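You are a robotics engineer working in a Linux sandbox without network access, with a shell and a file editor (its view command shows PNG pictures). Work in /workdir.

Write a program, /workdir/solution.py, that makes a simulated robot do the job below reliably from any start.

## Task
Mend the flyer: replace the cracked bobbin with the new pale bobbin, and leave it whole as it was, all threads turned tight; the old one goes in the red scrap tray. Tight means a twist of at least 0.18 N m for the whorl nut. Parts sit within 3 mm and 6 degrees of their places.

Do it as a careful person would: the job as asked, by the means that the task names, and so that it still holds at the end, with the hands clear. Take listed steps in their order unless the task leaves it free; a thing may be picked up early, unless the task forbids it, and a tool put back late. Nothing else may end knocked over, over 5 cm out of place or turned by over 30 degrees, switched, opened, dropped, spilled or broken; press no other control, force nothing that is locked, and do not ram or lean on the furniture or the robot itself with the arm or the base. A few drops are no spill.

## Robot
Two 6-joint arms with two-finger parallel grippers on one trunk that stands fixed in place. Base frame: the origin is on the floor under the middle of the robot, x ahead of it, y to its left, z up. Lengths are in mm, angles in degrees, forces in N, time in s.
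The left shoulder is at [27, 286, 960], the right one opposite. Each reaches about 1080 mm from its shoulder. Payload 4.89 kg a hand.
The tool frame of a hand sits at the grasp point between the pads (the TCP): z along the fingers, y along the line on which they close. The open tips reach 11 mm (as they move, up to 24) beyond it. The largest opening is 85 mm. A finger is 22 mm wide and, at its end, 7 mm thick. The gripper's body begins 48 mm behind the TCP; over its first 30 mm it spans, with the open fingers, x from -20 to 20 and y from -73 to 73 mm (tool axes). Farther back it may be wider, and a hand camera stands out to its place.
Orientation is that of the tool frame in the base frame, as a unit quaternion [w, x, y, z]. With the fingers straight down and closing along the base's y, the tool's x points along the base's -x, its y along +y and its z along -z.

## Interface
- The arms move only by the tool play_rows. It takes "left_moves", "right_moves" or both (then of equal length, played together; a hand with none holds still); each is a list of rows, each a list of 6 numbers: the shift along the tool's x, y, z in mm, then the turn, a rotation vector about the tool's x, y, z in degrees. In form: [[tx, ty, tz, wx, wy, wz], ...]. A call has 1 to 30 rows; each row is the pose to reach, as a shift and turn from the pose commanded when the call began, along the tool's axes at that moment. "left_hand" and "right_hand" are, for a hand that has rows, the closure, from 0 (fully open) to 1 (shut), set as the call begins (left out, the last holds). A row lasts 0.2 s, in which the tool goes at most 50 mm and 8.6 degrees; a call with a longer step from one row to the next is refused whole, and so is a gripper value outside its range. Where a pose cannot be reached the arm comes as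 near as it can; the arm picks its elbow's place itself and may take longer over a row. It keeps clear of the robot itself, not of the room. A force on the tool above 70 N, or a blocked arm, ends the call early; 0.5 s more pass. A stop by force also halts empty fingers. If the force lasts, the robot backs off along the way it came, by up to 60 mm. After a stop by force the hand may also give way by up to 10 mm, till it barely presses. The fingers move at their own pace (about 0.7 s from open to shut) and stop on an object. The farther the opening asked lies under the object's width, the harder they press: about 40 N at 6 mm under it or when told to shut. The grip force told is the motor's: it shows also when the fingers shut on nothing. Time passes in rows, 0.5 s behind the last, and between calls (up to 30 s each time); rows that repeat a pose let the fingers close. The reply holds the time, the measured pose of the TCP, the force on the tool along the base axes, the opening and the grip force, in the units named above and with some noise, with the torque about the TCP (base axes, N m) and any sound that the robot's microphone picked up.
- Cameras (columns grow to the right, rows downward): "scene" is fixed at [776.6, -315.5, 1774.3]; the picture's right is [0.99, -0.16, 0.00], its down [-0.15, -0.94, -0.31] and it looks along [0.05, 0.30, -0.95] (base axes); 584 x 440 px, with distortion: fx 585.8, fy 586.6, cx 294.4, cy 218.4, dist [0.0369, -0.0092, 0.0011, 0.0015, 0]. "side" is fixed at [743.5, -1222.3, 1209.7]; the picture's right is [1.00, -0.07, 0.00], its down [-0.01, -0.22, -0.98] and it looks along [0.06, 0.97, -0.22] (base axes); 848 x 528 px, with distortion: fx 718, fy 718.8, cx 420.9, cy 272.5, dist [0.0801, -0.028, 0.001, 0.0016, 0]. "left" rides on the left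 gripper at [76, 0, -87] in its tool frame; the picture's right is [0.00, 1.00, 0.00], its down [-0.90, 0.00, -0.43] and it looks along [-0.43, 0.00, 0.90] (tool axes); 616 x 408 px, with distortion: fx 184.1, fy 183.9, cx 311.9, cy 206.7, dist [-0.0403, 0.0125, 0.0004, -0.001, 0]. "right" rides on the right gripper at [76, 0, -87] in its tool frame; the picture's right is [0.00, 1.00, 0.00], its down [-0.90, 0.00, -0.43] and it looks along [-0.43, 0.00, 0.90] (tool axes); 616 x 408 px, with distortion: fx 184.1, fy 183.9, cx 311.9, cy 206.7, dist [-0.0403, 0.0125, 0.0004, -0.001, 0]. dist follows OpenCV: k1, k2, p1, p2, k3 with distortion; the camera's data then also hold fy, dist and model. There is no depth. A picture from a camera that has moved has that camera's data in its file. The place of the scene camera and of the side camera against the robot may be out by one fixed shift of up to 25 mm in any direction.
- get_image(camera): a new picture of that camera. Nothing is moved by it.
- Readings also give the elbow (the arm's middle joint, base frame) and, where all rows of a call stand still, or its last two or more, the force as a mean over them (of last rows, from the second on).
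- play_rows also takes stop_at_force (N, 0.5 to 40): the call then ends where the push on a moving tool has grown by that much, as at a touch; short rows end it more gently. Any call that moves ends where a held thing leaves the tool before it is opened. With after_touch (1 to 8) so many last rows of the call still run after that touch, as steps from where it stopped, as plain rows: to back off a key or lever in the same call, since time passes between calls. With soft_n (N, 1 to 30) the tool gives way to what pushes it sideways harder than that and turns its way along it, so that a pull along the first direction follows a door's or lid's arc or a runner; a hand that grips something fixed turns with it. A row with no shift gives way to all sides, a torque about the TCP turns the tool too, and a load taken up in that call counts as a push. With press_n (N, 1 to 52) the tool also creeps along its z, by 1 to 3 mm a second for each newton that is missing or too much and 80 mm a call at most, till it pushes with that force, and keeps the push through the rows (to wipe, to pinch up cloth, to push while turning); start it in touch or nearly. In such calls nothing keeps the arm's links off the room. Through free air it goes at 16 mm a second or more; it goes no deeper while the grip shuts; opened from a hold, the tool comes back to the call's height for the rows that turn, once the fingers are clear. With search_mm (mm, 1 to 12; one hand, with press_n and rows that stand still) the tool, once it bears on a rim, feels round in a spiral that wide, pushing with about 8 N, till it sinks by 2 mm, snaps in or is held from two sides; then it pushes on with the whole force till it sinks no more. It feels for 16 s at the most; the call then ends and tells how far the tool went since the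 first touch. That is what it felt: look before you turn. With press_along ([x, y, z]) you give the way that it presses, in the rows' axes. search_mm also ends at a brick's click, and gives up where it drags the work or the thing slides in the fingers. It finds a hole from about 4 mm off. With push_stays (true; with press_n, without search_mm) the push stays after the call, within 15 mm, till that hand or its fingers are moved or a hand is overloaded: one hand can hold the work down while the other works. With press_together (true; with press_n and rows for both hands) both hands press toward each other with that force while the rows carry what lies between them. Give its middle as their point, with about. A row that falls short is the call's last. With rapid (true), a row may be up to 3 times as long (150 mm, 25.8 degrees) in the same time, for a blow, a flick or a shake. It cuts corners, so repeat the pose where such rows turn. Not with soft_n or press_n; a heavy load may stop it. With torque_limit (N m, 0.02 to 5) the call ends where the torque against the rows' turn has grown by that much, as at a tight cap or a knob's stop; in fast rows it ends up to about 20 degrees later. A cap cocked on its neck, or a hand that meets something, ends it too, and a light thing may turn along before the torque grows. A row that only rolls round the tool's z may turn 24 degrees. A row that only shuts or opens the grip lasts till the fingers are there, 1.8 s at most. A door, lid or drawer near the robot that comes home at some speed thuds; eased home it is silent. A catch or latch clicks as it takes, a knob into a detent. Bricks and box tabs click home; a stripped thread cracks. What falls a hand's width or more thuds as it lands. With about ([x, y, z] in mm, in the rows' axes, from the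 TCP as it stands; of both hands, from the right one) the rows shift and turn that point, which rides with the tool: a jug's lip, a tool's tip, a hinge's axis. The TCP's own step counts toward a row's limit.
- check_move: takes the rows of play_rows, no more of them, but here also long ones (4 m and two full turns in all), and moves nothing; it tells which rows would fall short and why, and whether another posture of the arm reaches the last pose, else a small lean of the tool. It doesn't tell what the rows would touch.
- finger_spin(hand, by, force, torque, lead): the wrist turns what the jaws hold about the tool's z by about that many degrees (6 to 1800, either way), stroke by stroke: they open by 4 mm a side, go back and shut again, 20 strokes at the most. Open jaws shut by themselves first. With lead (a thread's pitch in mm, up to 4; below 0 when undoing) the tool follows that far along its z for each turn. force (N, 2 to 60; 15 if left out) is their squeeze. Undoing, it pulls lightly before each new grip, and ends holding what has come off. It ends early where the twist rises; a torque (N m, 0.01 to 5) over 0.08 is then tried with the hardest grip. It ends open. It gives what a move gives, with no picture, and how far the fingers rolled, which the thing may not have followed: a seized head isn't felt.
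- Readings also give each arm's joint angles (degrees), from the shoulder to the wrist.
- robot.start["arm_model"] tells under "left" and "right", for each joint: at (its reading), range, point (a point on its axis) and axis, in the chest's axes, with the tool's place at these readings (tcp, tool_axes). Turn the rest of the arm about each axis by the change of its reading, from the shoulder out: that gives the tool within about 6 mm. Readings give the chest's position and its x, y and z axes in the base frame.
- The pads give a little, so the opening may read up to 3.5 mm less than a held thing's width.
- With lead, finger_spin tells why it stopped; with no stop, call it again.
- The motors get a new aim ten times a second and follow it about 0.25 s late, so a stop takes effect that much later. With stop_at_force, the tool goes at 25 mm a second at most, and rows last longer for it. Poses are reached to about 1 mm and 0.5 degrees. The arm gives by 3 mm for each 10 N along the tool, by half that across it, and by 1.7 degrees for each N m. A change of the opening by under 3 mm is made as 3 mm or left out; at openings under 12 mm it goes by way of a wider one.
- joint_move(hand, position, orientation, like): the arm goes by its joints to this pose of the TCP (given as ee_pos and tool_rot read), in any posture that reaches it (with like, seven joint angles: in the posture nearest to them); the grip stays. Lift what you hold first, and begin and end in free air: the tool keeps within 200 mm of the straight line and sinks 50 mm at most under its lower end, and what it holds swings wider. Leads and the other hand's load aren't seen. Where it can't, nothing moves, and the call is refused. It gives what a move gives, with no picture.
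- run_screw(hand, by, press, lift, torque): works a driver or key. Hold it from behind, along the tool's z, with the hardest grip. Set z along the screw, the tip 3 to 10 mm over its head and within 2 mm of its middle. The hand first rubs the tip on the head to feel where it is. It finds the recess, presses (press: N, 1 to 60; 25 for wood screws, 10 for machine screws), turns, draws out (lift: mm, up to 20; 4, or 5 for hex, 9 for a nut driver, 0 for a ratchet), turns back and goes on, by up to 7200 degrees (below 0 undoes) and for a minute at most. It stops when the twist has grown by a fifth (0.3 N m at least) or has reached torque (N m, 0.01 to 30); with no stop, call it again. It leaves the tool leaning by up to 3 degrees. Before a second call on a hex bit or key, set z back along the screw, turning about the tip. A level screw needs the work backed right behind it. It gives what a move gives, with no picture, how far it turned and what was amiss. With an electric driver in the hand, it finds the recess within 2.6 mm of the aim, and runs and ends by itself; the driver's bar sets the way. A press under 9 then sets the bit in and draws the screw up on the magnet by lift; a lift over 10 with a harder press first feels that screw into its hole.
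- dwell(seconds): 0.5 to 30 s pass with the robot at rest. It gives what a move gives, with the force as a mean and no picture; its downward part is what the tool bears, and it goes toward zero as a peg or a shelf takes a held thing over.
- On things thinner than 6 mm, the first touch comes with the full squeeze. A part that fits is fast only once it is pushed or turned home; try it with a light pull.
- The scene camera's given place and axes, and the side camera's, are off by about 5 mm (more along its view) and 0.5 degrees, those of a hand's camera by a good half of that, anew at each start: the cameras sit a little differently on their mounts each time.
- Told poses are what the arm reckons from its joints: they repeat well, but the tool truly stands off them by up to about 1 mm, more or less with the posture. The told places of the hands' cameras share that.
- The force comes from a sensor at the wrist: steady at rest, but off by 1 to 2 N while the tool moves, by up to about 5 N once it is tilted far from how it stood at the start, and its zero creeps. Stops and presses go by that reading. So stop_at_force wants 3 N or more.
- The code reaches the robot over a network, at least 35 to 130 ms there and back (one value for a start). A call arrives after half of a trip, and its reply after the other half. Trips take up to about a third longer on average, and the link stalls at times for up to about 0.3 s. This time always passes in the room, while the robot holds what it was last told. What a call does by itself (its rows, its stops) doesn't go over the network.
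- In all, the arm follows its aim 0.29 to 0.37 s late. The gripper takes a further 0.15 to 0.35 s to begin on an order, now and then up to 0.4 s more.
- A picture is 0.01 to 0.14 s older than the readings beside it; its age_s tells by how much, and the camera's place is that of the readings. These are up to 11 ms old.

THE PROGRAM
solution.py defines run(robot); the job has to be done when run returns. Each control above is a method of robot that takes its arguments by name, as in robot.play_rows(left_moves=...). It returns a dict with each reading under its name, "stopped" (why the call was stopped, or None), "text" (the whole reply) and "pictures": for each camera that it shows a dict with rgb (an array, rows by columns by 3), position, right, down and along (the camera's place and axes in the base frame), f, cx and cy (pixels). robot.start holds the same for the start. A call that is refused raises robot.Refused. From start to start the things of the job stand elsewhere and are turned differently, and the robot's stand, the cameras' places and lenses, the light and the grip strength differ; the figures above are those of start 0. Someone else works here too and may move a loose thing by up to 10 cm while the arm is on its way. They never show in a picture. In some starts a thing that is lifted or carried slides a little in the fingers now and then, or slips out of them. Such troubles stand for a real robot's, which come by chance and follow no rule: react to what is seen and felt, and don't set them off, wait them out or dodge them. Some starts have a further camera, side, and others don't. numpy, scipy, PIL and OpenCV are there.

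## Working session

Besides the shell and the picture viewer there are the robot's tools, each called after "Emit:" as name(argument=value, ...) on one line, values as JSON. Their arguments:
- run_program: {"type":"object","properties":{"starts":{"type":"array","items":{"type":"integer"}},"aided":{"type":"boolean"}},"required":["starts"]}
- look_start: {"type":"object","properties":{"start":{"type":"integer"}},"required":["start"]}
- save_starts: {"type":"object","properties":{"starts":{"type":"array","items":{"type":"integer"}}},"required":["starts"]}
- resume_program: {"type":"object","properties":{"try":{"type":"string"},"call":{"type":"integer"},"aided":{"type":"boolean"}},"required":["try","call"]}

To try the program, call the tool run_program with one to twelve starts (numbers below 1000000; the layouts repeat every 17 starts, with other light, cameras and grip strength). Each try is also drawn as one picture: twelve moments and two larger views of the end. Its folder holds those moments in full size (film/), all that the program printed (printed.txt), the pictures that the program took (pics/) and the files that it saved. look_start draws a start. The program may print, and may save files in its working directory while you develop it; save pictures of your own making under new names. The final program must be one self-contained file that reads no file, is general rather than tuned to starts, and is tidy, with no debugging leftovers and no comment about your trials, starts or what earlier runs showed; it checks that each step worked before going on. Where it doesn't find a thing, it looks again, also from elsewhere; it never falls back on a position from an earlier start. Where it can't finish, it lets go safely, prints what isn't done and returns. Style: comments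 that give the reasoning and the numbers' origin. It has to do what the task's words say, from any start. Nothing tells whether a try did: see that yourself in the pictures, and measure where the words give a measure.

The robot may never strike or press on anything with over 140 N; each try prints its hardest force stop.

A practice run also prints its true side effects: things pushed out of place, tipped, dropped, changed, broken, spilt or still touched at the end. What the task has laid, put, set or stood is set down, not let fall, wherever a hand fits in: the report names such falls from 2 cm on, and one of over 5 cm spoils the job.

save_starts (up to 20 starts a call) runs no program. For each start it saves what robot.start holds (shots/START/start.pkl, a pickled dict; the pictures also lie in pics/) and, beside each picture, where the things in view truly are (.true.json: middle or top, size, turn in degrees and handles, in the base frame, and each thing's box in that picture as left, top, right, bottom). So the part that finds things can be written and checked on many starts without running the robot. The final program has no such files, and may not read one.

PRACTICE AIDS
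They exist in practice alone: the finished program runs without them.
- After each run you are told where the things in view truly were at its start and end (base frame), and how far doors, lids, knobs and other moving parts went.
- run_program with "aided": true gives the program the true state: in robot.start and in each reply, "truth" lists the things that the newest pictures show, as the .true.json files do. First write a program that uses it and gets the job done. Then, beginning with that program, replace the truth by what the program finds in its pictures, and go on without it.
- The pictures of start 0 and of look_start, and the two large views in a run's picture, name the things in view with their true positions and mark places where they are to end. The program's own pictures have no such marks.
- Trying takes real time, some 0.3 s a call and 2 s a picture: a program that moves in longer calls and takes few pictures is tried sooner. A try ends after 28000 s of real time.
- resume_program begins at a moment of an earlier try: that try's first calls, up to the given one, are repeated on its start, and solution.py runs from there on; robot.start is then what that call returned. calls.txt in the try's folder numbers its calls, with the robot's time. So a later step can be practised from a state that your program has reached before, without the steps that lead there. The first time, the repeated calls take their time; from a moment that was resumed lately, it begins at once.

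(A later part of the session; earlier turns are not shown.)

View /tmp/m0.png

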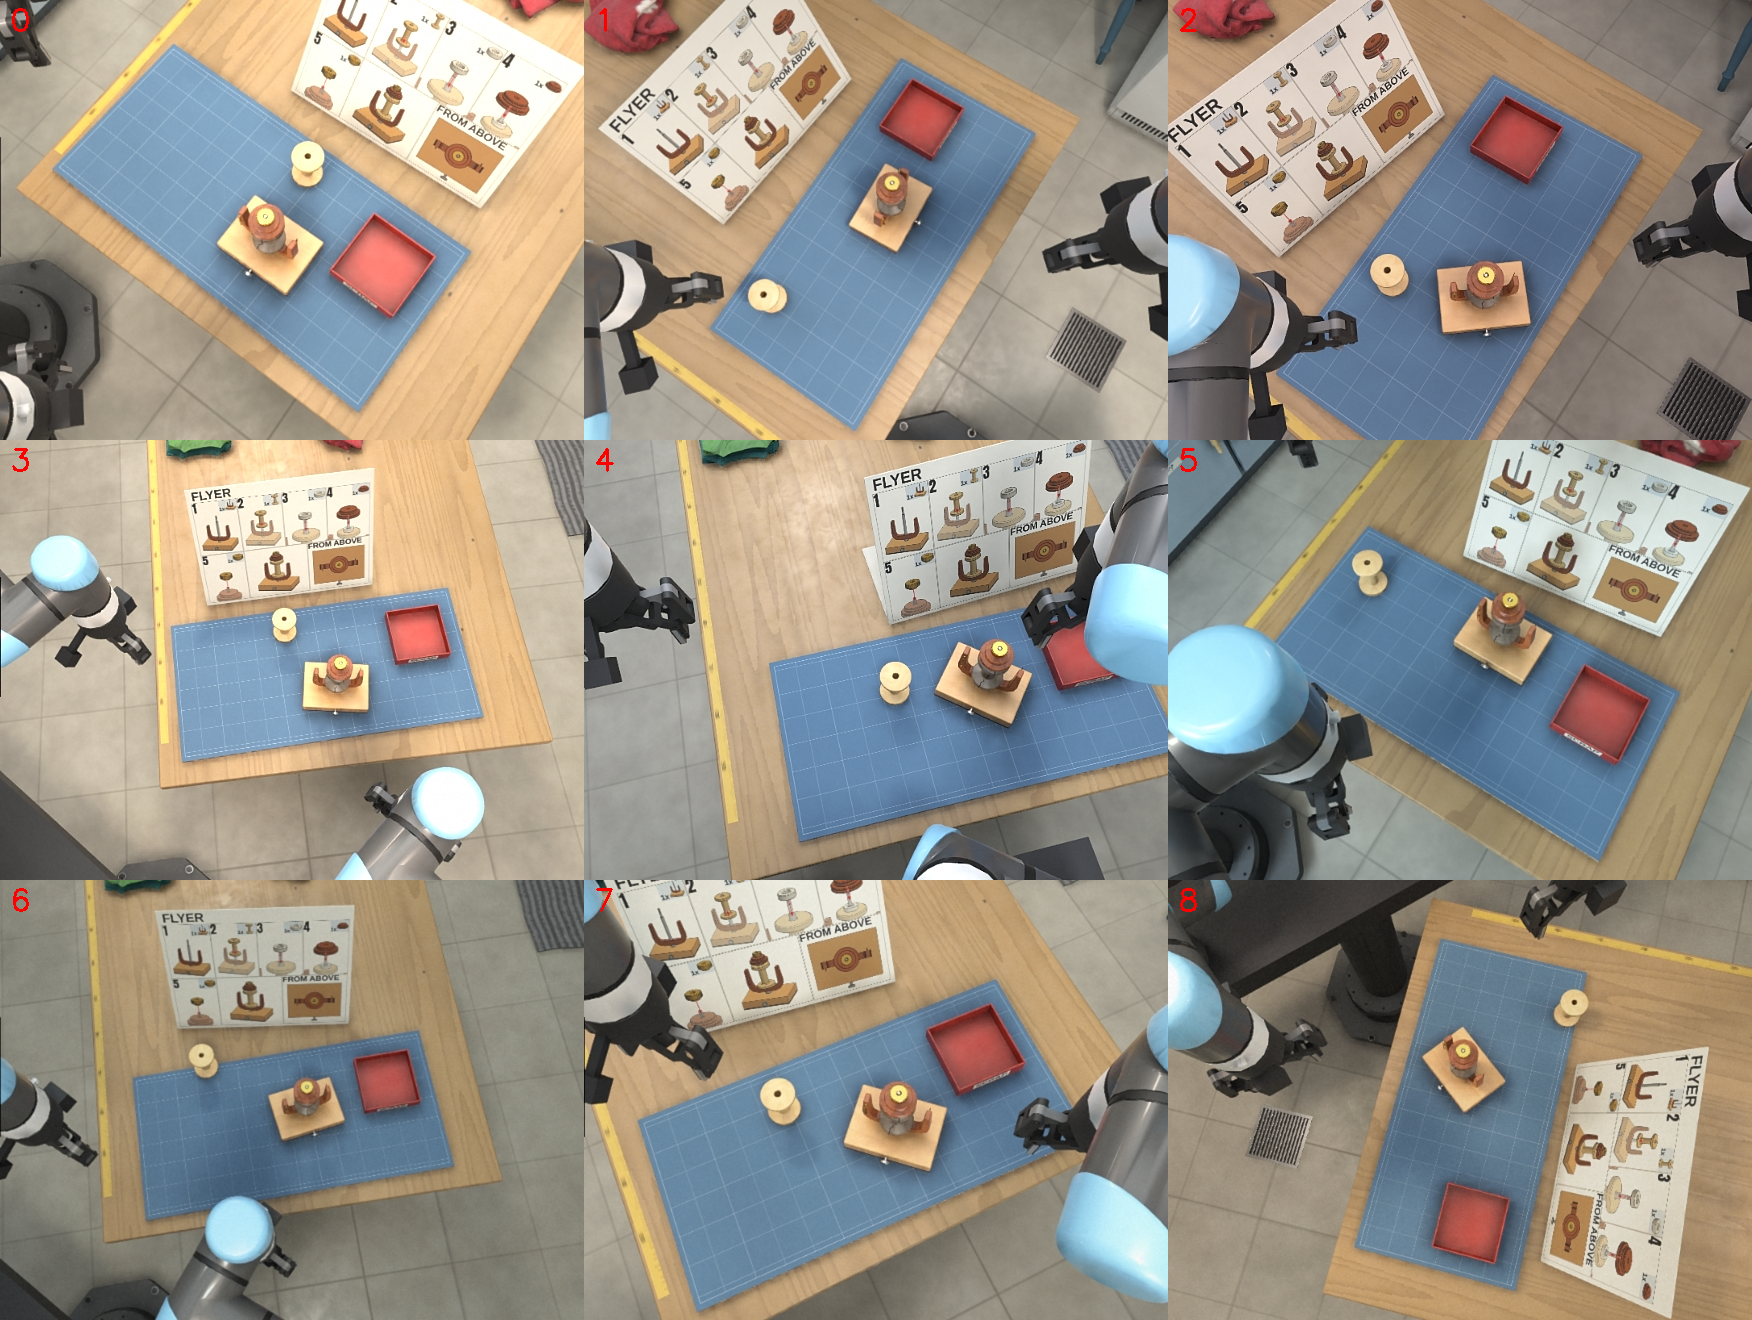

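View /tmp/m1.png

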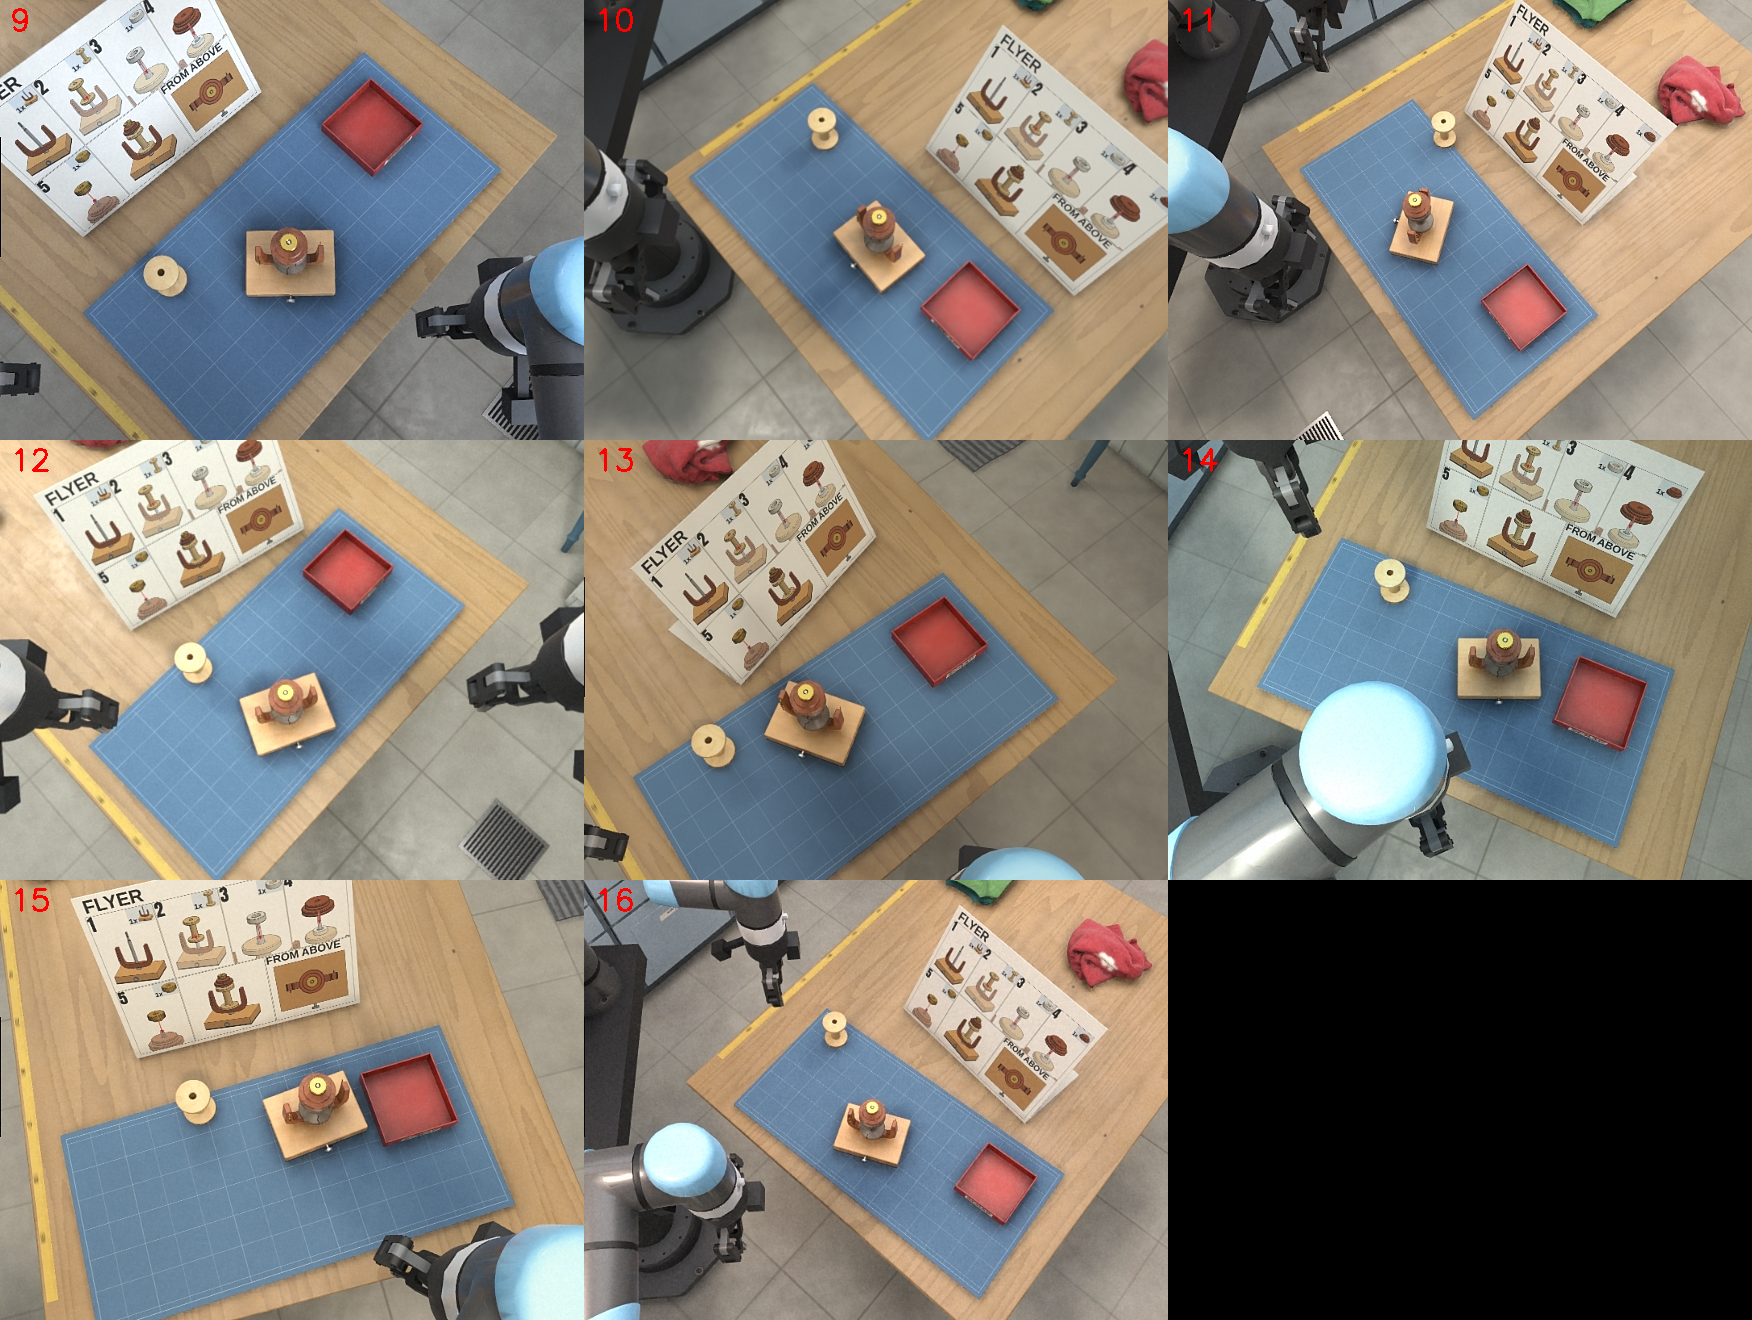

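```bash
cd /workdir; python3 -c "
import json,glob
for s in range(17):
    T={}
    for f in glob.glob(f'shots/{s}/pics/*.true.json'):
        for t in json.load(open(f))['things']: T[t['name']]=t
    print('---',s)
    for n in sorted(T):
        t=T[n]; t.pop('box',0); t.pop('name'); print('  ',n,list(t.values()))
"
```

```text
--- 0
   cracked bobbin [[768.0, -44.0, 844.0], [56.0, 53.0, 80.0], -45.0, 0, [804.0, 884.0]]
   grooved whorl [[768.0, -44.0, 902.0], [56.0, 53.0, 18.0], -45.0, 0, [893.0, 911.0]]
   nylon spacer [[768.0, -44.0, 888.0], [26.0, 25.0, 8.0], -45.0, 0, [884.0, 892.0]]
   pale bobbin [[856.0, 84.0, 788.0], [56.0, 53.0, 80.0], 9.0, 0, [748.0, 828.0]]
   red scrap tray [[953.0, -111.0, 752.0], [120.0, 120.0], -137.0]
   spinning flyer [[764.0, -48.0, 836.0], [150.0, 123.0, 177.0], -45.0, 0, [748.0, 925.0]]
   whorl nut [[768.0, -44.0, 918.0], [27.0, 25.0, 14.0], -45.0, 0, [911.0, 925.0]]
--- 1
   cracked bobbin [[728.0, -8.0, 844.0], [56.0, 53.0, 80.0], -41.0, 0, [804.0, 884.0]]
   grooved whorl [[728.0, -8.0, 902.0], [56.0, 53.0, 18.0], -41.0, 0, [893.0, 911.0]]
   nylon spacer [[728.0, -8.0, 888.0], [26.0, 25.0, 8.0], -41.0, 0, [884.0, 892.0]]
   pale bobbin [[599.0, 256.0, 788.0], [56.0, 53.0, 80.0], -136.0, 0, [748.0, 828.0]]
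   red scrap tray [[905.0, -112.0, 752.0], [120.0, 120.0], -134.0]
   spinning flyer [[724.0, -13.0, 836.0], [150.0, 123.0, 177.0], -41.0, 0, [748.0, 925.0]]
   whorl nut [[728.0, -8.0, 918.0], [27.0, 25.0, 14.0], -41.0, 0, [911.0, 925.0]]
--- 2
   blue work board [[658.0, 41.0, 744.0], [700.0, 340.0, 8.0], -41.0, 0, [740.0, 748.0]]
   cracked bobbin [[578.0, 34.0, 844.0], [56.0, 53.0, 80.0], -92.0, 0, [804.0, 884.0]]
   grooved whorl [[578.0, 34.0, 902.0], [56.0, 53.0, 18.0], -92.0, 0, [893.0, 911.0]]
   nylon spacer [[578.0, 34.0, 888.0], [26.0, 25.0, 8.0], -92.0, 0, [884.0, 892.0]]
   pale bobbin [[633.0, 186.0, 788.0], [56.0, 53.0, 80.0], 16.0, 0, [748.0, 828.0]]
   red scrap tray [[871.0, -79.0, 752.0], [120.0, 120.0], -131.0]
   spinning flyer [[571.0, 34.0, 836.0], [150.0, 123.0, 177.0], -92.0, 0, [748.0, 925.0]]
   whorl nut [[578.0, 34.0, 918.0], [27.0, 25.0, 14.0], -92.0, 0, [911.0, 925.0]]
--- 3
   cracked bobbin [[779.0, -59.0, 844.0], [56.0, 53.0, 80.0], -55.0, 0, [804.0, 884.0]]
   grooved whorl [[779.0, -59.0, 902.0], [56.0, 53.0, 18.0], -55.0, 0, [893.0, 911.0]]
   nylon spacer [[779.0, -59.0, 888.0], [26.0, 25.0, 8.0], -55.0, 0, [884.0, 892.0]]
   pale bobbin [[820.0, 126.0, 788.0], [56.0, 53.0, 80.0], -27.0, 0, [748.0, 828.0]]
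   red scrap tray [[1008.0, -133.0, 752.0], [120.0, 120.0], -133.0]
   spinning flyer [[774.0, -63.0, 836.0], [150.0, 123.0, 177.0], -55.0, 0, [748.0, 925.0]]
   whorl nut [[779.0, -59.0, 918.0], [27.0, 25.0, 14.0], -55.0, 0, [911.0, 925.0]]
--- 4
   blue work board [[438.0, -443.0, 744.0], [700.0, 340.0, 8.0], -90.0, 0, [740.0, 748.0]]
   cracked bobbin [[464.0, -481.0, 844.0], [56.0, 53.0, 80.0], -130.0, 0, [804.0, 884.0]]
   grooved whorl [[464.0, -481.0, 902.0], [56.0, 53.0, 18.0], -130.0, 0, [893.0, 911.0]]
   nylon spacer [[464.0, -481.0, 888.0], [26.0, 25.0, 8.0], -130.0, 0, [884.0, 892.0]]
   pale bobbin [[494.0, -318.0, 788.0], [56.0, 53.0, 80.0], 117.0, 0, [748.0, 828.0]]
   red scrap tray [[486.0, -684.0, 752.0], [120.0, 120.0], 180.0]
   spinning flyer [[459.0, -477.0, 836.0], [150.0, 123.0, 177.0], -130.0, 0, [748.0, 925.0]]
   whorl nut [[464.0, -481.0, 918.0], [27.0, 25.0, 14.0], -130.0, 0, [911.0, 925.0]]
--- 5
   cracked bobbin [[841.0, 165.0, 844.0], [56.0, 53.0, 80.0], -47.0, 0, [804.0, 884.0]]
   grooved whorl [[841.0, 165.0, 902.0], [56.0, 53.0, 18.0], -47.0, 0, [893.0, 911.0]]
   nylon spacer [[841.0, 165.0, 888.0], [26.0, 25.0, 8.0], -47.0, 0, [884.0, 892.0]]
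   pale bobbin [[628.0, 354.0, 788.0], [56.0, 53.0, 80.0], -19.0, 0, [748.0, 828.0]]
   red scrap tray [[968.0, -13.0, 752.0], [120.0, 120.0], -136.0]
   spinning flyer [[836.0, 161.0, 836.0], [150.0, 123.0, 177.0], -47.0, 0, [748.0, 925.0]]
   whorl nut [[841.0, 165.0, 918.0], [27.0, 25.0, 14.0], -47.0, 0, [911.0, 925.0]]
--- 6
   cracked bobbin [[822.0, -107.0, 844.0], [56.0, 53.0, 80.0], -36.0, 0, [804.0, 884.0]]
   grooved whorl [[822.0, -107.0, 902.0], [56.0, 53.0, 18.0], -36.0, 0, [893.0, 911.0]]
   nylon spacer [[822.0, -107.0, 888.0], [26.0, 25.0, 8.0], -36.0, 0, [884.0, 892.0]]
   pale bobbin [[770.0, 150.0, 788.0], [56.0, 53.0, 80.0], 86.0, 0, [748.0, 828.0]]
   red scrap tray [[988.0, -218.0, 752.0], [120.0, 120.0], -134.0]
   spinning flyer [[819.0, -112.0, 836.0], [150.0, 123.0, 177.0], -36.0, 0, [748.0, 925.0]]
   whorl nut [[822.0, -107.0, 918.0], [27.0, 25.0, 14.0], -36.0, 0, [911.0, 925.0]]
--- 7
   blue work board [[654.0, -97.0, 744.0], [700.0, 340.0, 8.0], -47.0, 0, [740.0, 748.0]]
   cracked bobbin [[669.0, -153.0, 844.0], [56.0, 53.0, 80.0], -88.0, 0, [804.0, 884.0]]
   grooved whorl [[669.0, -153.0, 902.0], [56.0, 53.0, 18.0], -87.0, 0, [893.0, 911.0]]
   nylon spacer [[669.0, -153.0, 888.0], [26.0, 25.0, 8.0], -88.0, 0, [884.0, 892.0]]
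   pale bobbin [[639.0, 41.0, 788.0], [56.0, 53.0, 80.0], -72.0, 0, [748.0, 828.0]]
   red scrap tray [[855.0, -238.0, 752.0], [120.0, 120.0], -137.0]
   spinning flyer [[662.0, -153.0, 836.0], [150.0, 123.0, 177.0], -88.0, 0, [748.0, 925.0]]
   whorl nut [[669.0, -153.0, 918.0], [27.0, 25.0, 14.0], -87.0, 0, [911.0, 925.0]]
--- 8
   blue work board [[644.0, -19.0, 744.0], [700.0, 340.0, 8.0], -45.0, 0, [740.0, 748.0]]
   cracked bobbin [[570.0, -4.0, 844.0], [56.0, 53.0, 80.0], 6.0, 0, [804.0, 884.0]]
   grooved whorl [[570.0, -4.0, 902.0], [56.0, 53.0, 18.0], 6.0, 0, [893.0, 911.0]]
   nylon spacer [[570.0, -4.0, 888.0], [26.0, 25.0, 8.0], 6.0, 0, [884.0, 892.0]]
   pale bobbin [[579.0, 256.0, 788.0], [56.0, 53.0, 80.0], 140.0, 0, [748.0, 828.0]]
   red scrap tray [[848.0, -155.0, 752.0], [120.0, 120.0], -135.0]
   spinning flyer [[571.0, -10.0, 836.0], [150.0, 123.0, 177.0], 6.0, 0, [748.0, 925.0]]
   whorl nut [[570.0, -4.0, 918.0], [27.0, 25.0, 14.0], 6.0, 0, [911.0, 925.0]]
--- 9
   blue work board [[745.0, -104.0, 744.0], [700.0, 340.0, 8.0], -48.0, 0, [740.0, 748.0]]
   cracked bobbin [[699.0, -88.0, 844.0], [56.0, 53.0, 80.0], -92.0, 0, [804.0, 884.0]]
   grooved whorl [[699.0, -88.0, 902.0], [56.0, 53.0, 18.0], -92.0, 0, [893.0, 911.0]]
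   nylon spacer [[699.0, -88.0, 888.0], [26.0, 25.0, 8.0], -92.0, 0, [884.0, 892.0]]
   pale bobbin [[682.0, 119.0, 788.0], [56.0, 53.0, 80.0], -92.0, 0, [748.0, 828.0]]
   red scrap tray [[944.0, -248.0, 752.0], [120.0, 120.0], -138.0]
   spinning flyer [[693.0, -88.0, 836.0], [150.0, 123.0, 177.0], -92.0, 0, [748.0, 925.0]]
   whorl nut [[699.0, -88.0, 918.0], [27.0, 25.0, 14.0], -92.0, 0, [911.0, 925.0]]
--- 10
   cracked bobbin [[719.0, -123.0, 844.0], [56.0, 53.0, 80.0], -47.0, 0, [804.0, 884.0]]
   grooved whorl [[719.0, -123.0, 902.0], [56.0, 53.0, 18.0], -47.0, 0, [893.0, 911.0]]
   nylon spacer [[719.0, -123.0, 888.0], [26.0, 25.0, 8.0], -47.0, 0, [884.0, 892.0]]
   pale bobbin [[590.0, 114.0, 788.0], [56.0, 53.0, 80.0], 174.0, 0, [748.0, 828.0]]
   red scrap tray [[896.0, -235.0, 752.0], [120.0, 120.0], -133.0]
   spinning flyer [[715.0, -127.0, 836.0], [150.0, 123.0, 177.0], -47.0, 0, [748.0, 925.0]]
   whorl nut [[719.0, -123.0, 918.0], [27.0, 25.0, 14.0], -47.0, 0, [911.0, 925.0]]
--- 11
   blue work board [[731.0, -32.0, 744.0], [700.0, 340.0, 8.0], -45.0, 0, [740.0, 748.0]]
   cracked bobbin [[692.0, -19.0, 844.0], [56.0, 53.0, 80.0], -97.0, 0, [804.0, 884.0]]
   grooved whorl [[692.0, -19.0, 902.0], [56.0, 53.0, 18.0], -97.0, 0, [893.0, 911.0]]
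   nylon spacer [[692.0, -19.0, 888.0], [26.0, 25.0, 8.0], -97.0, 0, [884.0, 892.0]]
   pale bobbin [[706.0, 227.0, 788.0], [56.0, 53.0, 80.0], -97.0, 0, [748.0, 828.0]]
   red scrap tray [[935.0, -167.0, 752.0], [120.0, 120.0], -135.0]
   spinning flyer [[685.0, -18.0, 836.0], [150.0, 123.0, 177.0], -97.0, 0, [748.0, 925.0]]
   whorl nut [[692.0, -19.0, 918.0], [27.0, 25.0, 14.0], -97.0, 0, [911.0, 925.0]]
--- 12
   cracked bobbin [[614.0, -55.0, 844.0], [56.0, 53.0, 80.0], -71.0, 0, [804.0, 884.0]]
   grooved whorl [[614.0, -55.0, 902.0], [56.0, 53.0, 18.0], -71.0, 0, [893.0, 911.0]]
   nylon spacer [[614.0, -55.0, 888.0], [26.0, 25.0, 8.0], -71.0, 0, [884.0, 892.0]]
   pale bobbin [[707.0, 117.0, 788.0], [56.0, 53.0, 80.0], -81.0, 0, [748.0, 828.0]]
   red scrap tray [[907.0, -182.0, 752.0], [120.0, 120.0], -134.0]
   spinning flyer [[608.0, -58.0, 836.0], [150.0, 123.0, 177.0], -71.0, 0, [748.0, 925.0]]
   whorl nut [[614.0, -55.0, 918.0], [27.0, 25.0, 14.0], -71.0, 0, [911.0, 925.0]]
--- 13
   cracked bobbin [[760.0, 170.0, 844.0], [56.0, 53.0, 80.0], -103.0, 0, [804.0, 884.0]]
   grooved whorl [[760.0, 170.0, 902.0], [56.0, 53.0, 18.0], -103.0, 0, [893.0, 911.0]]
   nylon spacer [[760.0, 170.0, 888.0], [26.0, 25.0, 8.0], -103.0, 0, [884.0, 892.0]]
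   pale bobbin [[692.0, 334.0, 788.0], [56.0, 53.0, 80.0], -140.0, 0, [748.0, 828.0]]
   red scrap tray [[948.0, -37.0, 752.0], [120.0, 120.0], -137.0]
   spinning flyer [[754.0, 172.0, 836.0], [150.0, 123.0, 177.0], -103.0, 0, [748.0, 925.0]]
   whorl nut [[760.0, 170.0, 918.0], [27.0, 25.0, 14.0], -103.0, 0, [911.0, 925.0]]
--- 14
   blue work board [[668.0, 20.0, 744.0], [700.0, 340.0, 8.0], -46.0, 0, [740.0, 748.0]]
   cracked bobbin [[728.0, 10.0, 844.0], [56.0, 53.0, 80.0], -23.0, 0, [804.0, 884.0]]
   grooved whorl [[728.0, 10.0, 902.0], [56.0, 53.0, 18.0], -23.0, 0, [893.0, 911.0]]
   nylon spacer [[728.0, 10.0, 888.0], [26.0, 25.0, 8.0], -23.0, 0, [884.0, 892.0]]
   pale bobbin [[606.0, 237.0, 788.0], [56.0, 53.0, 80.0], 135.0, 0, [748.0, 828.0]]
   red scrap tray [[871.0, -117.0, 752.0], [120.0, 120.0], -136.0]
   spinning flyer [[726.0, 4.0, 836.0], [150.0, 123.0, 177.0], -23.0, 0, [748.0, 925.0]]
   whorl nut [[728.0, 10.0, 918.0], [27.0, 25.0, 14.0], -23.0, 0, [911.0, 925.0]]
--- 15
   cracked bobbin [[802.0, -70.0, 844.0], [56.0, 53.0, 80.0], -38.0, 0, [804.0, 884.0]]
   grooved whorl [[802.0, -70.0, 902.0], [56.0, 53.0, 18.0], -38.0, 0, [893.0, 911.0]]
   nylon spacer [[802.0, -70.0, 888.0], [26.0, 25.0, 8.0], -38.0, 0, [884.0, 892.0]]
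   pale bobbin [[712.0, 109.0, 788.0], [56.0, 53.0, 80.0], -151.0, 0, [748.0, 828.0]]
   red scrap tray [[909.0, -193.0, 752.0], [120.0, 120.0], -132.0]
   spinning flyer [[798.0, -75.0, 836.0], [150.0, 123.0, 177.0], -38.0, 0, [748.0, 925.0]]
   whorl nut [[802.0, -70.0, 918.0], [27.0, 25.0, 14.0], -38.0, 0, [911.0, 925.0]]
--- 16
   cracked bobbin [[723.0, 6.0, 844.0], [56.0, 53.0, 80.0], -21.0, 0, [804.0, 884.0]]
   grooved whorl [[723.0, 6.0, 902.0], [56.0, 53.0, 18.0], -21.0, 0, [893.0, 911.0]]
   pale bobbin [[652.0, 272.0, 788.0], [56.0, 53.0, 80.0], -97.0, 0, [748.0, 828.0]]
   red scrap tray [[985.0, -125.0, 752.0], [120.0, 120.0], -133.0]
   spinning flyer [[720.0, 0.0, 836.0], [150.0, 123.0, 177.0], -21.0, 0, [748.0, 925.0]]
   whorl nut [[723.0, 6.0, 918.0], [27.0, 25.0, 14.0], -21.0, 0, [911.0, 925.0]]
```

```bash
cd /workdir; python3 -c "
import pickle,numpy as np,cv2,json
ims=[]
for s in range(17):
    d=pickle.load(open(f'shots/{s}/start.pkl','rb'))
    T={t['name']:t for t in json.load(open(f'shots/{s}/pics/000_side.true.json'))['things']}
    b=T['spinning flyer']['box']; cx=(b[0]+b[2])//2; cy=(b[1]+b[3])//2
    im=d['pictures']['side']['rgb'][:,:,::-1]
    im=cv2.getRectSubPix(im.copy(),(140,140),(cx,cy))
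    im=cv2.resize(im,(420,420),interpolation=cv2.INTER_CUBIC)
    cv2.putText(im,str(s),(10,30),0,1,(0,0,255),2)
    ims.append(im)
cv2.imwrite(f'/tmp/m0.png',np.vstack([np.hstack(ims[4*i:4*i+4]) for i in range(3)]))
d=pickle.load(open(f'shots/15/start.pkl','rb'))
im=d['pictures']['scene']['rgb'][:,:,::-1][0:190,60:370]
cv2.imwrite('/tmp/m1.png',cv2.resize(im,None,fx=4,fy=4,interpolation=cv2.INTER_CUBIC))
"
```

```text
(no output)
```

View /tmp/m0.png

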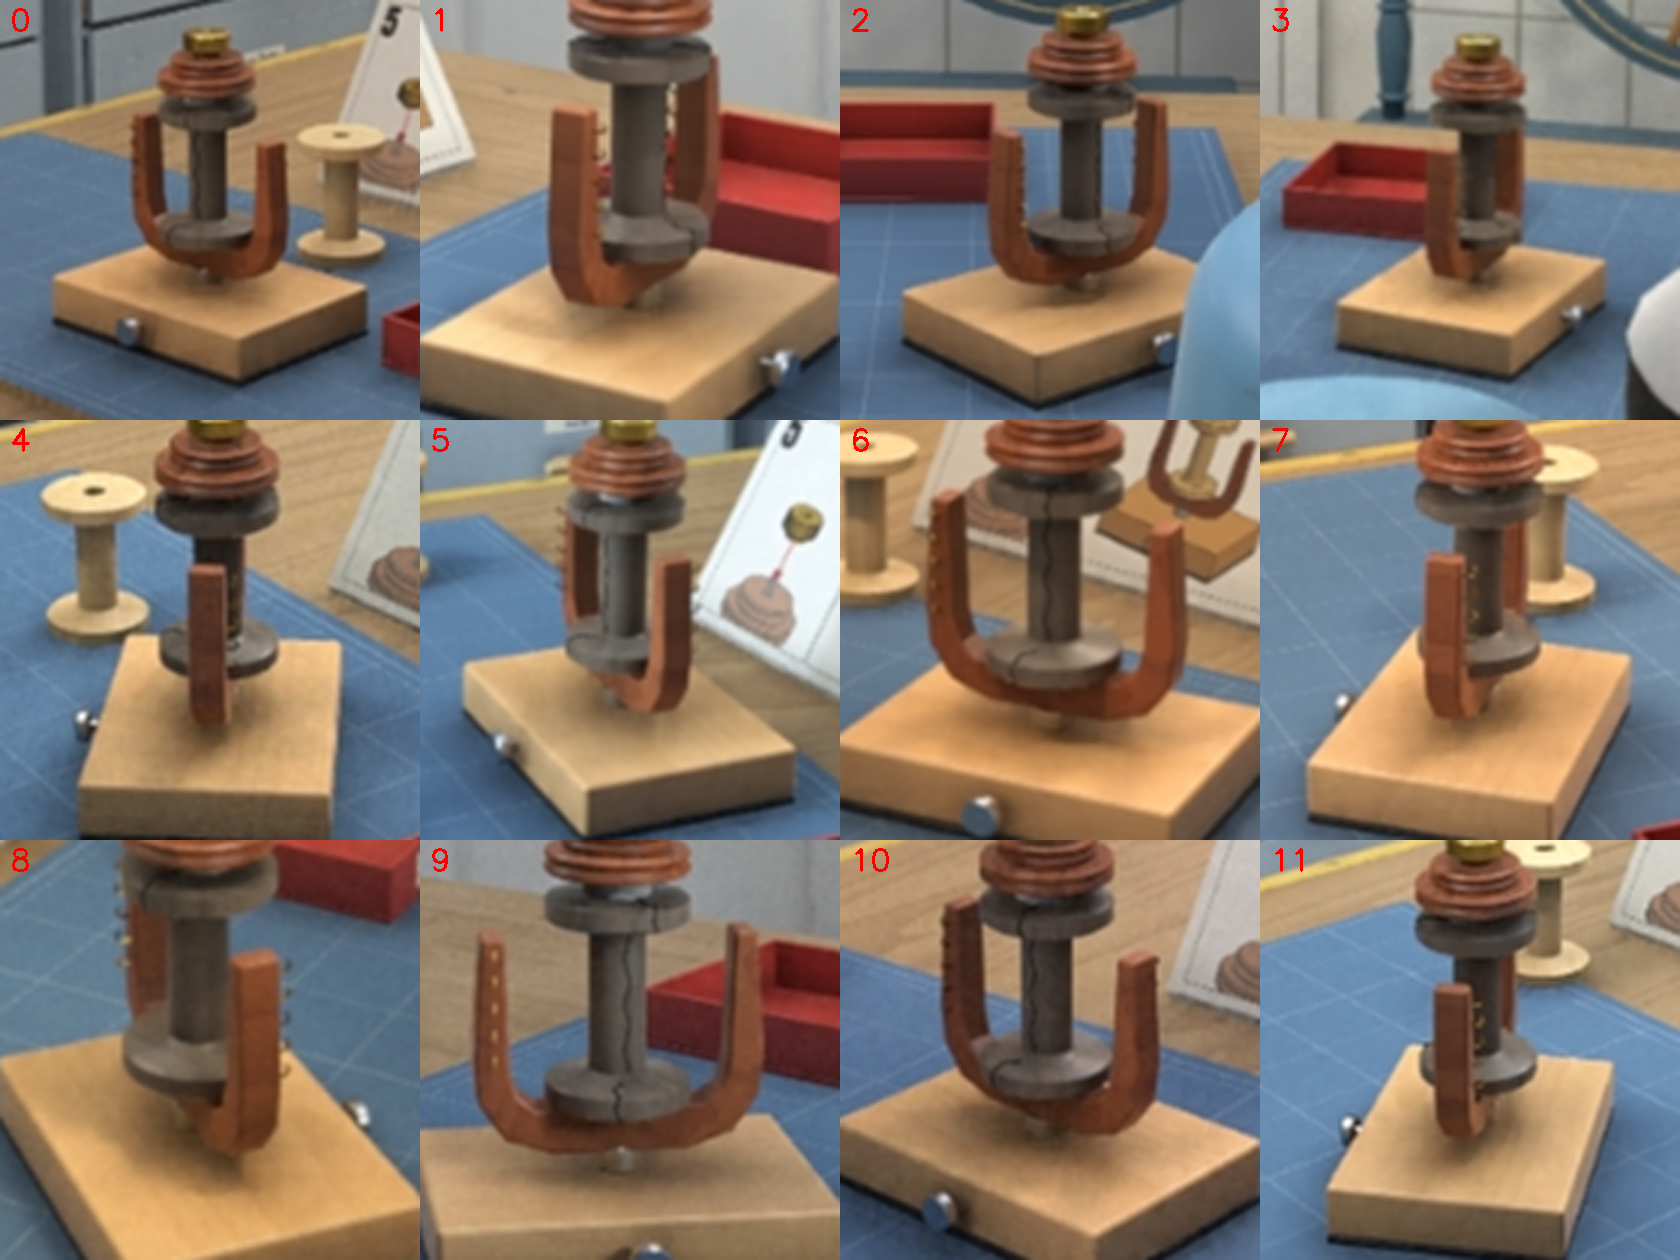

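View /tmp/m1.png

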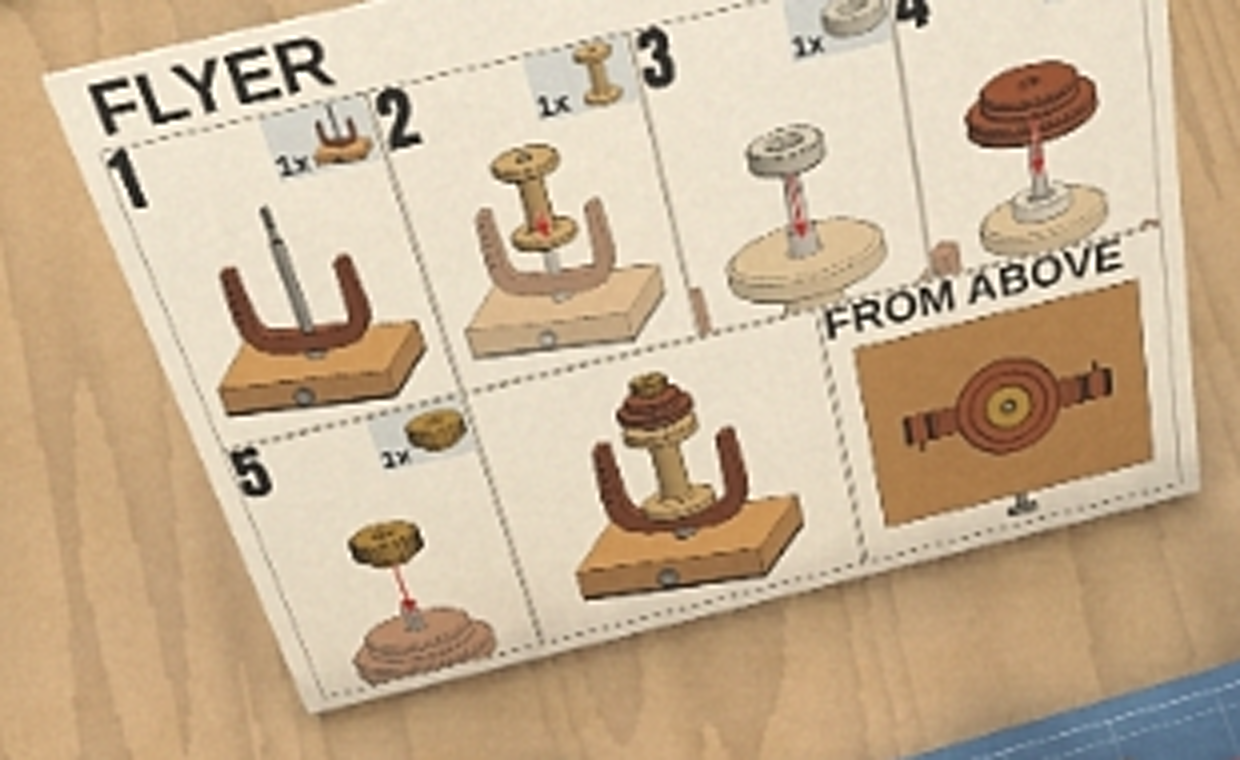

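```bash
mkdir -p /workdir/dev; cd /workdir; cat > dev/base.py <<'EOF'
import numpy as np, cv2, pickle, os
from scipy.spatial.transform import Rotation as Rot

def down(yaw, tilt=0.0):
    """yaw 0: tool x along -x. tilt>0: fingers lean toward heading (away from camera side)"""
    return Rot.from_euler('z', yaw, degrees=True).as_matrix() @ Rot.from_euler('y', -tilt, degrees=True).as_matrix() @ np.diag([-1., 1, -1])

class Arm:
    def __init__(s, robot, name):
        s.robot, s.name, s.r = robot, name, robot.start
    def get(s, k): return np.array(s.r[f'{s.name}_{k}'], float)
    @property
    def p(s): return s.get('ee_pos')
    @property
    def R(s):
        q = s.get('tool_rot'); return Rot.from_quat([*q[1:], q[0]]).as_matrix()
    def show(s, tag='', full=False):
        print(tag, 't', s.r['clock'], 'p', s.p, 'z', s.R[:,2].round(3), 'yaw', round(np.degrees(np.arctan2(-s.R[1,0], -s.R[0,0])),1), 'F', s.get('contact_force'), 'M', s.get('moment'), 'gap', s.get('finger_gap'), s.get('grip_force'), 'stopped', s.r['stopped'])
        for l in s.r['text'].split('\n'):
            if full or not l.startswith(('left_', 'right_', 'chest', 'clock')): print('    |', l)
    def rows(s, rows, hand=None, **kw):
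        a = {f'{s.name}_moves': [[float(v) for v in r] for r in rows]}
        if hand is not None: a[f'{s.name}_hand'] = float(hand)
        s.r = s.robot.play_rows(**a, **kw); return s.r
    def go(s, p=None, R=None, step=40, turn=8, hand=None, hold=0, **kw):
        p0, R0 = s.p, s.R
        p = p0 if p is None else np.array(p, float); R = R0 if R is None else R
        d = R0.T @ (p - p0); w = Rot.from_matrix(R0.T @ R).as_rotvec(degrees=True)
        n = max(1, int(np.ceil(max(np.linalg.norm(d) / step, np.linalg.norm(w) / turn))))
        if n + hold > 30:
            s.rows([np.r_[d, w] * (i + 1) / n for i in range(25)], hand, **kw)
            if s.r['stopped']: return s.r
            return s.go(p, R, step, turn, hand, hold, **kw)
        return s.rows([np.r_[d, w] * min(1, (i + 1) / n) for i in range(n + hold)], hand, **kw)
    def grip(s, mm): return s.rows([[0] * 6], hand=1 - mm / 85)
    def pic(s, cam=None):
        r = s.robot.get_image(camera=cam or s.name); return r
def truth(r): return {t['name']: t for t in (r['truth']['things'] if isinstance(r['truth'], dict) else r['truth'])}
EOF
cat > dev/e1.py <<'EOF'
def run(robot):
    print(os.getcwd(), os.listdir('.'), os.path.exists('/workdir/dev'))
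    print(robot.start['truth'])
    T = truth(robot.start)
    a = Arm(robot, 'right')
    c = np.array(T['whorl nut']['centre'])
    a.go([c[0], c[1], 1000], down(45)); a.show('above', True)
    print(a.r.keys(), a.r['pictures'].keys())
    r = a.pic(); print(r.keys(), r['text'])
    for yaw in (45, -45, -135):
        a.go([c[0], c[1], 945], down(yaw)); a.show('hover')
        a.go([c[0], c[1], 945], down(yaw)); a.show('hover')
        a.pic()
    a.go([c[0], c[1], 945], down(45)); a.show('hover')
    for g in (60, 40, 26, 0, 40):
        a.grip(g); a.show(f'grip {g}'); a.pic()
    a.go([c[0], c[1], 936], down(45)); a.show('low'); a.pic(); a.pic('side')
    a.grip(22); a.show('closed'); a.pic(); a.pic('side')
    a.r = robot.dwell(seconds=1); a.show('dwell')
    for i in range(4):
        a.rows([[0,0,0,0,0,-3]]*3); a.show('turn')
EOF
cat dev/base.py dev/e1.py > solution.py
```

```text
(no output)
```

Emit:
run_program(starts=[0], aided=true)

```text
start 0: the program ran to its end; ended at 32 s after 33 calls; force stops 0; side effects: flyer nut is still touched; picture: runs/002_start0/film.png
truly, at the start (base frame, mm): spinning flyer middle [764.0, -48.0, 836.0], turned -45.0 degrees; pale bobbin middle [856.0, 84.0, 788.0], turned 9.0 degrees; nylon spacer middle [768.0, -44.0, 888.0], turned -45.0 degrees; grooved whorl middle [768.0, -44.0, 902.0], turned -45.0 degrees; whorl nut middle [768.0, -44.0, 918.0], turned -45.0 degrees; cracked bobbin middle [768.0, -44.0, 844.0], turned -45.0 degrees; red scrap tray top [953.0, -111.0, 752.0], turned -137.0 degrees
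truly, at the end (base frame, mm): spinning flyer middle [765.0, -49.0, 836.0], turned -46.0 degrees; pale bobbin middle [856.0, 84.0, 788.0], turned 9.0 degrees; nylon spacer middle [769.0, -44.0, 888.0], turned -46.0 degrees; grooved whorl middle [769.0, -44.0, 902.0], turned -46.0 degrees; whorl nut middle [769.0, -44.0, 918.0], turned -41.0 degrees; cracked bobbin middle [769.0, -44.0, 844.0], turned -46.0 degrees; red scrap tray top [953.0, -111.0, 752.0], turned -137.0 degrees; blue work board middle [753.0, 31.0, 744.0], turned -47.0 degrees; scrap tray middle [953.0, -111.0, 763.0], turned -47.0 degrees; flyer leaflet middle [1071.0, 182.0, 873.0], turned -45.0 degrees; purple work board middle [919.0, 113.0, 559.0], turned -45.0 degrees
.009 -1.   ] yaw -157.4 F [0.7 0.  0.2] M [0.   0.11 0.02] gap 60.5 0.1 stopped None
    | right joints allow a turn about the tool's z of: [0.0, -350.0]
grip 40 t 17.2 p [768.9 -46.1 944.6] z [-0.008  0.009 -1.   ] yaw -157.4 F [0.5 0.1 0.4] M [-0.01  0.09  0.03] gap 40.3 0.0 stopped None
    | right joints allow a turn about the tool's z of: [0.0, -350.0]
grip 26 t 18.6 p [768.3 -44.5 944.4] z [-0.008  0.011 -1.   ] yaw -157.3 F [-1.5  3.4  0.4] M [0.08 0.07 0.02] gap 26.6 1.8 stopped None
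    | right joints allow a turn about the tool's z of: [0.0, -350.0]
grip 0 t 19.9 p [768.5 -44.6 944.7] z [-0.007  0.015 -1.   ] yaw -157.2 F [-0.3  5.4  0.4] M [0.13 0.01 0.04] gap 25.6 39.9 stopped None
    | right joints allow a turn about the tool's z of: [0.0, -350.0]
grip 40 t 22.1 p [768.8 -44.1 944.7] z [-0.007  0.013 -1.   ] yaw -157.2 F [ 0.3 -0.1  0.4] M [0.01 0.04 0.01] gap 40.3 0.2 stopped None
    | right joints allow a turn about the tool's z of: [0.0, -350.0]
low t 23.1 p [768.7 -44.9 944.9] z [-0.007  0.013 -1.   ] yaw -157.2 F [ 0.  -0.3 -0.1] M [0.03 0.01 0.01] gap 40.3 0.0 stopped None
    | right hand out of reach, approached as far as the arm can: row 1 (row 1: joint 6 at its end (1 is at the shoulder); short by 1.0 mm and 8.0 degrees)
    | right joints allow a turn about the tool's z of: [0.0, -350.0]
closed t 24.7 p [768.5 -44.3 944.7] z [-0.01  0.01 -1.  ] yaw -157.0 F [-1.2  2.3 -0.1] M [0.16 0.07 0.09] gap 25.6 18.4 stopped None
    | right joints allow a turn about the tool's z of: [0.0, -350.0]
dwell t 26.4 p [768.6 -44.3 944.7] z [-0.01  0.01 -1.  ] yaw -156.9 F [-1.   2.1 -0.3] M [0.21 0.09 0.09] gap 25.6 18.8 stopped None
turn t 27.7 p [768.7 -44.3 944.7] z [-0.005  0.013 -1.   ] yaw -154.3 F [ 1.1  2.7 -0.1] M [ 0.06 -0.03 -0.07] gap 25.2 18.2 stopped None
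    | right joints allow a turn about the tool's z of: [0.0, -340.0]
turn t 29.0 p [768.3 -44.7 944.8] z [-0.004  0.016 -1.   ] yaw -151.6 F [ 0.1  2.4 -0.5] M [ 0.04  0.   -0.14] gap 25.6 17.5 stopped None
    | right joints allow a turn about the tool's z of: [0.0, -340.0]
turn t 30.3 p [768.5 -44.7 944.8] z [-0.006  0.015 -1.   ] yaw -148.6 F [-1.   3.1  0.5] M [ 0.06  0.07 -0.14] gap 25.6 19.1 stopped None
    | right joints allow a turn about the tool's z of: [0.0, -340.0]
turn t 31.5 p [768.5 -44.8 944.9] z [-0.009  0.016 -1.   ] yaw -145.7 F [-2.   2.8  0.2] M [ 0.04  0.05 -0.12] gap 25.6 18.8 stopped None
    | right joints allow a turn about the tool's z of: [10.0, -330.0]
```

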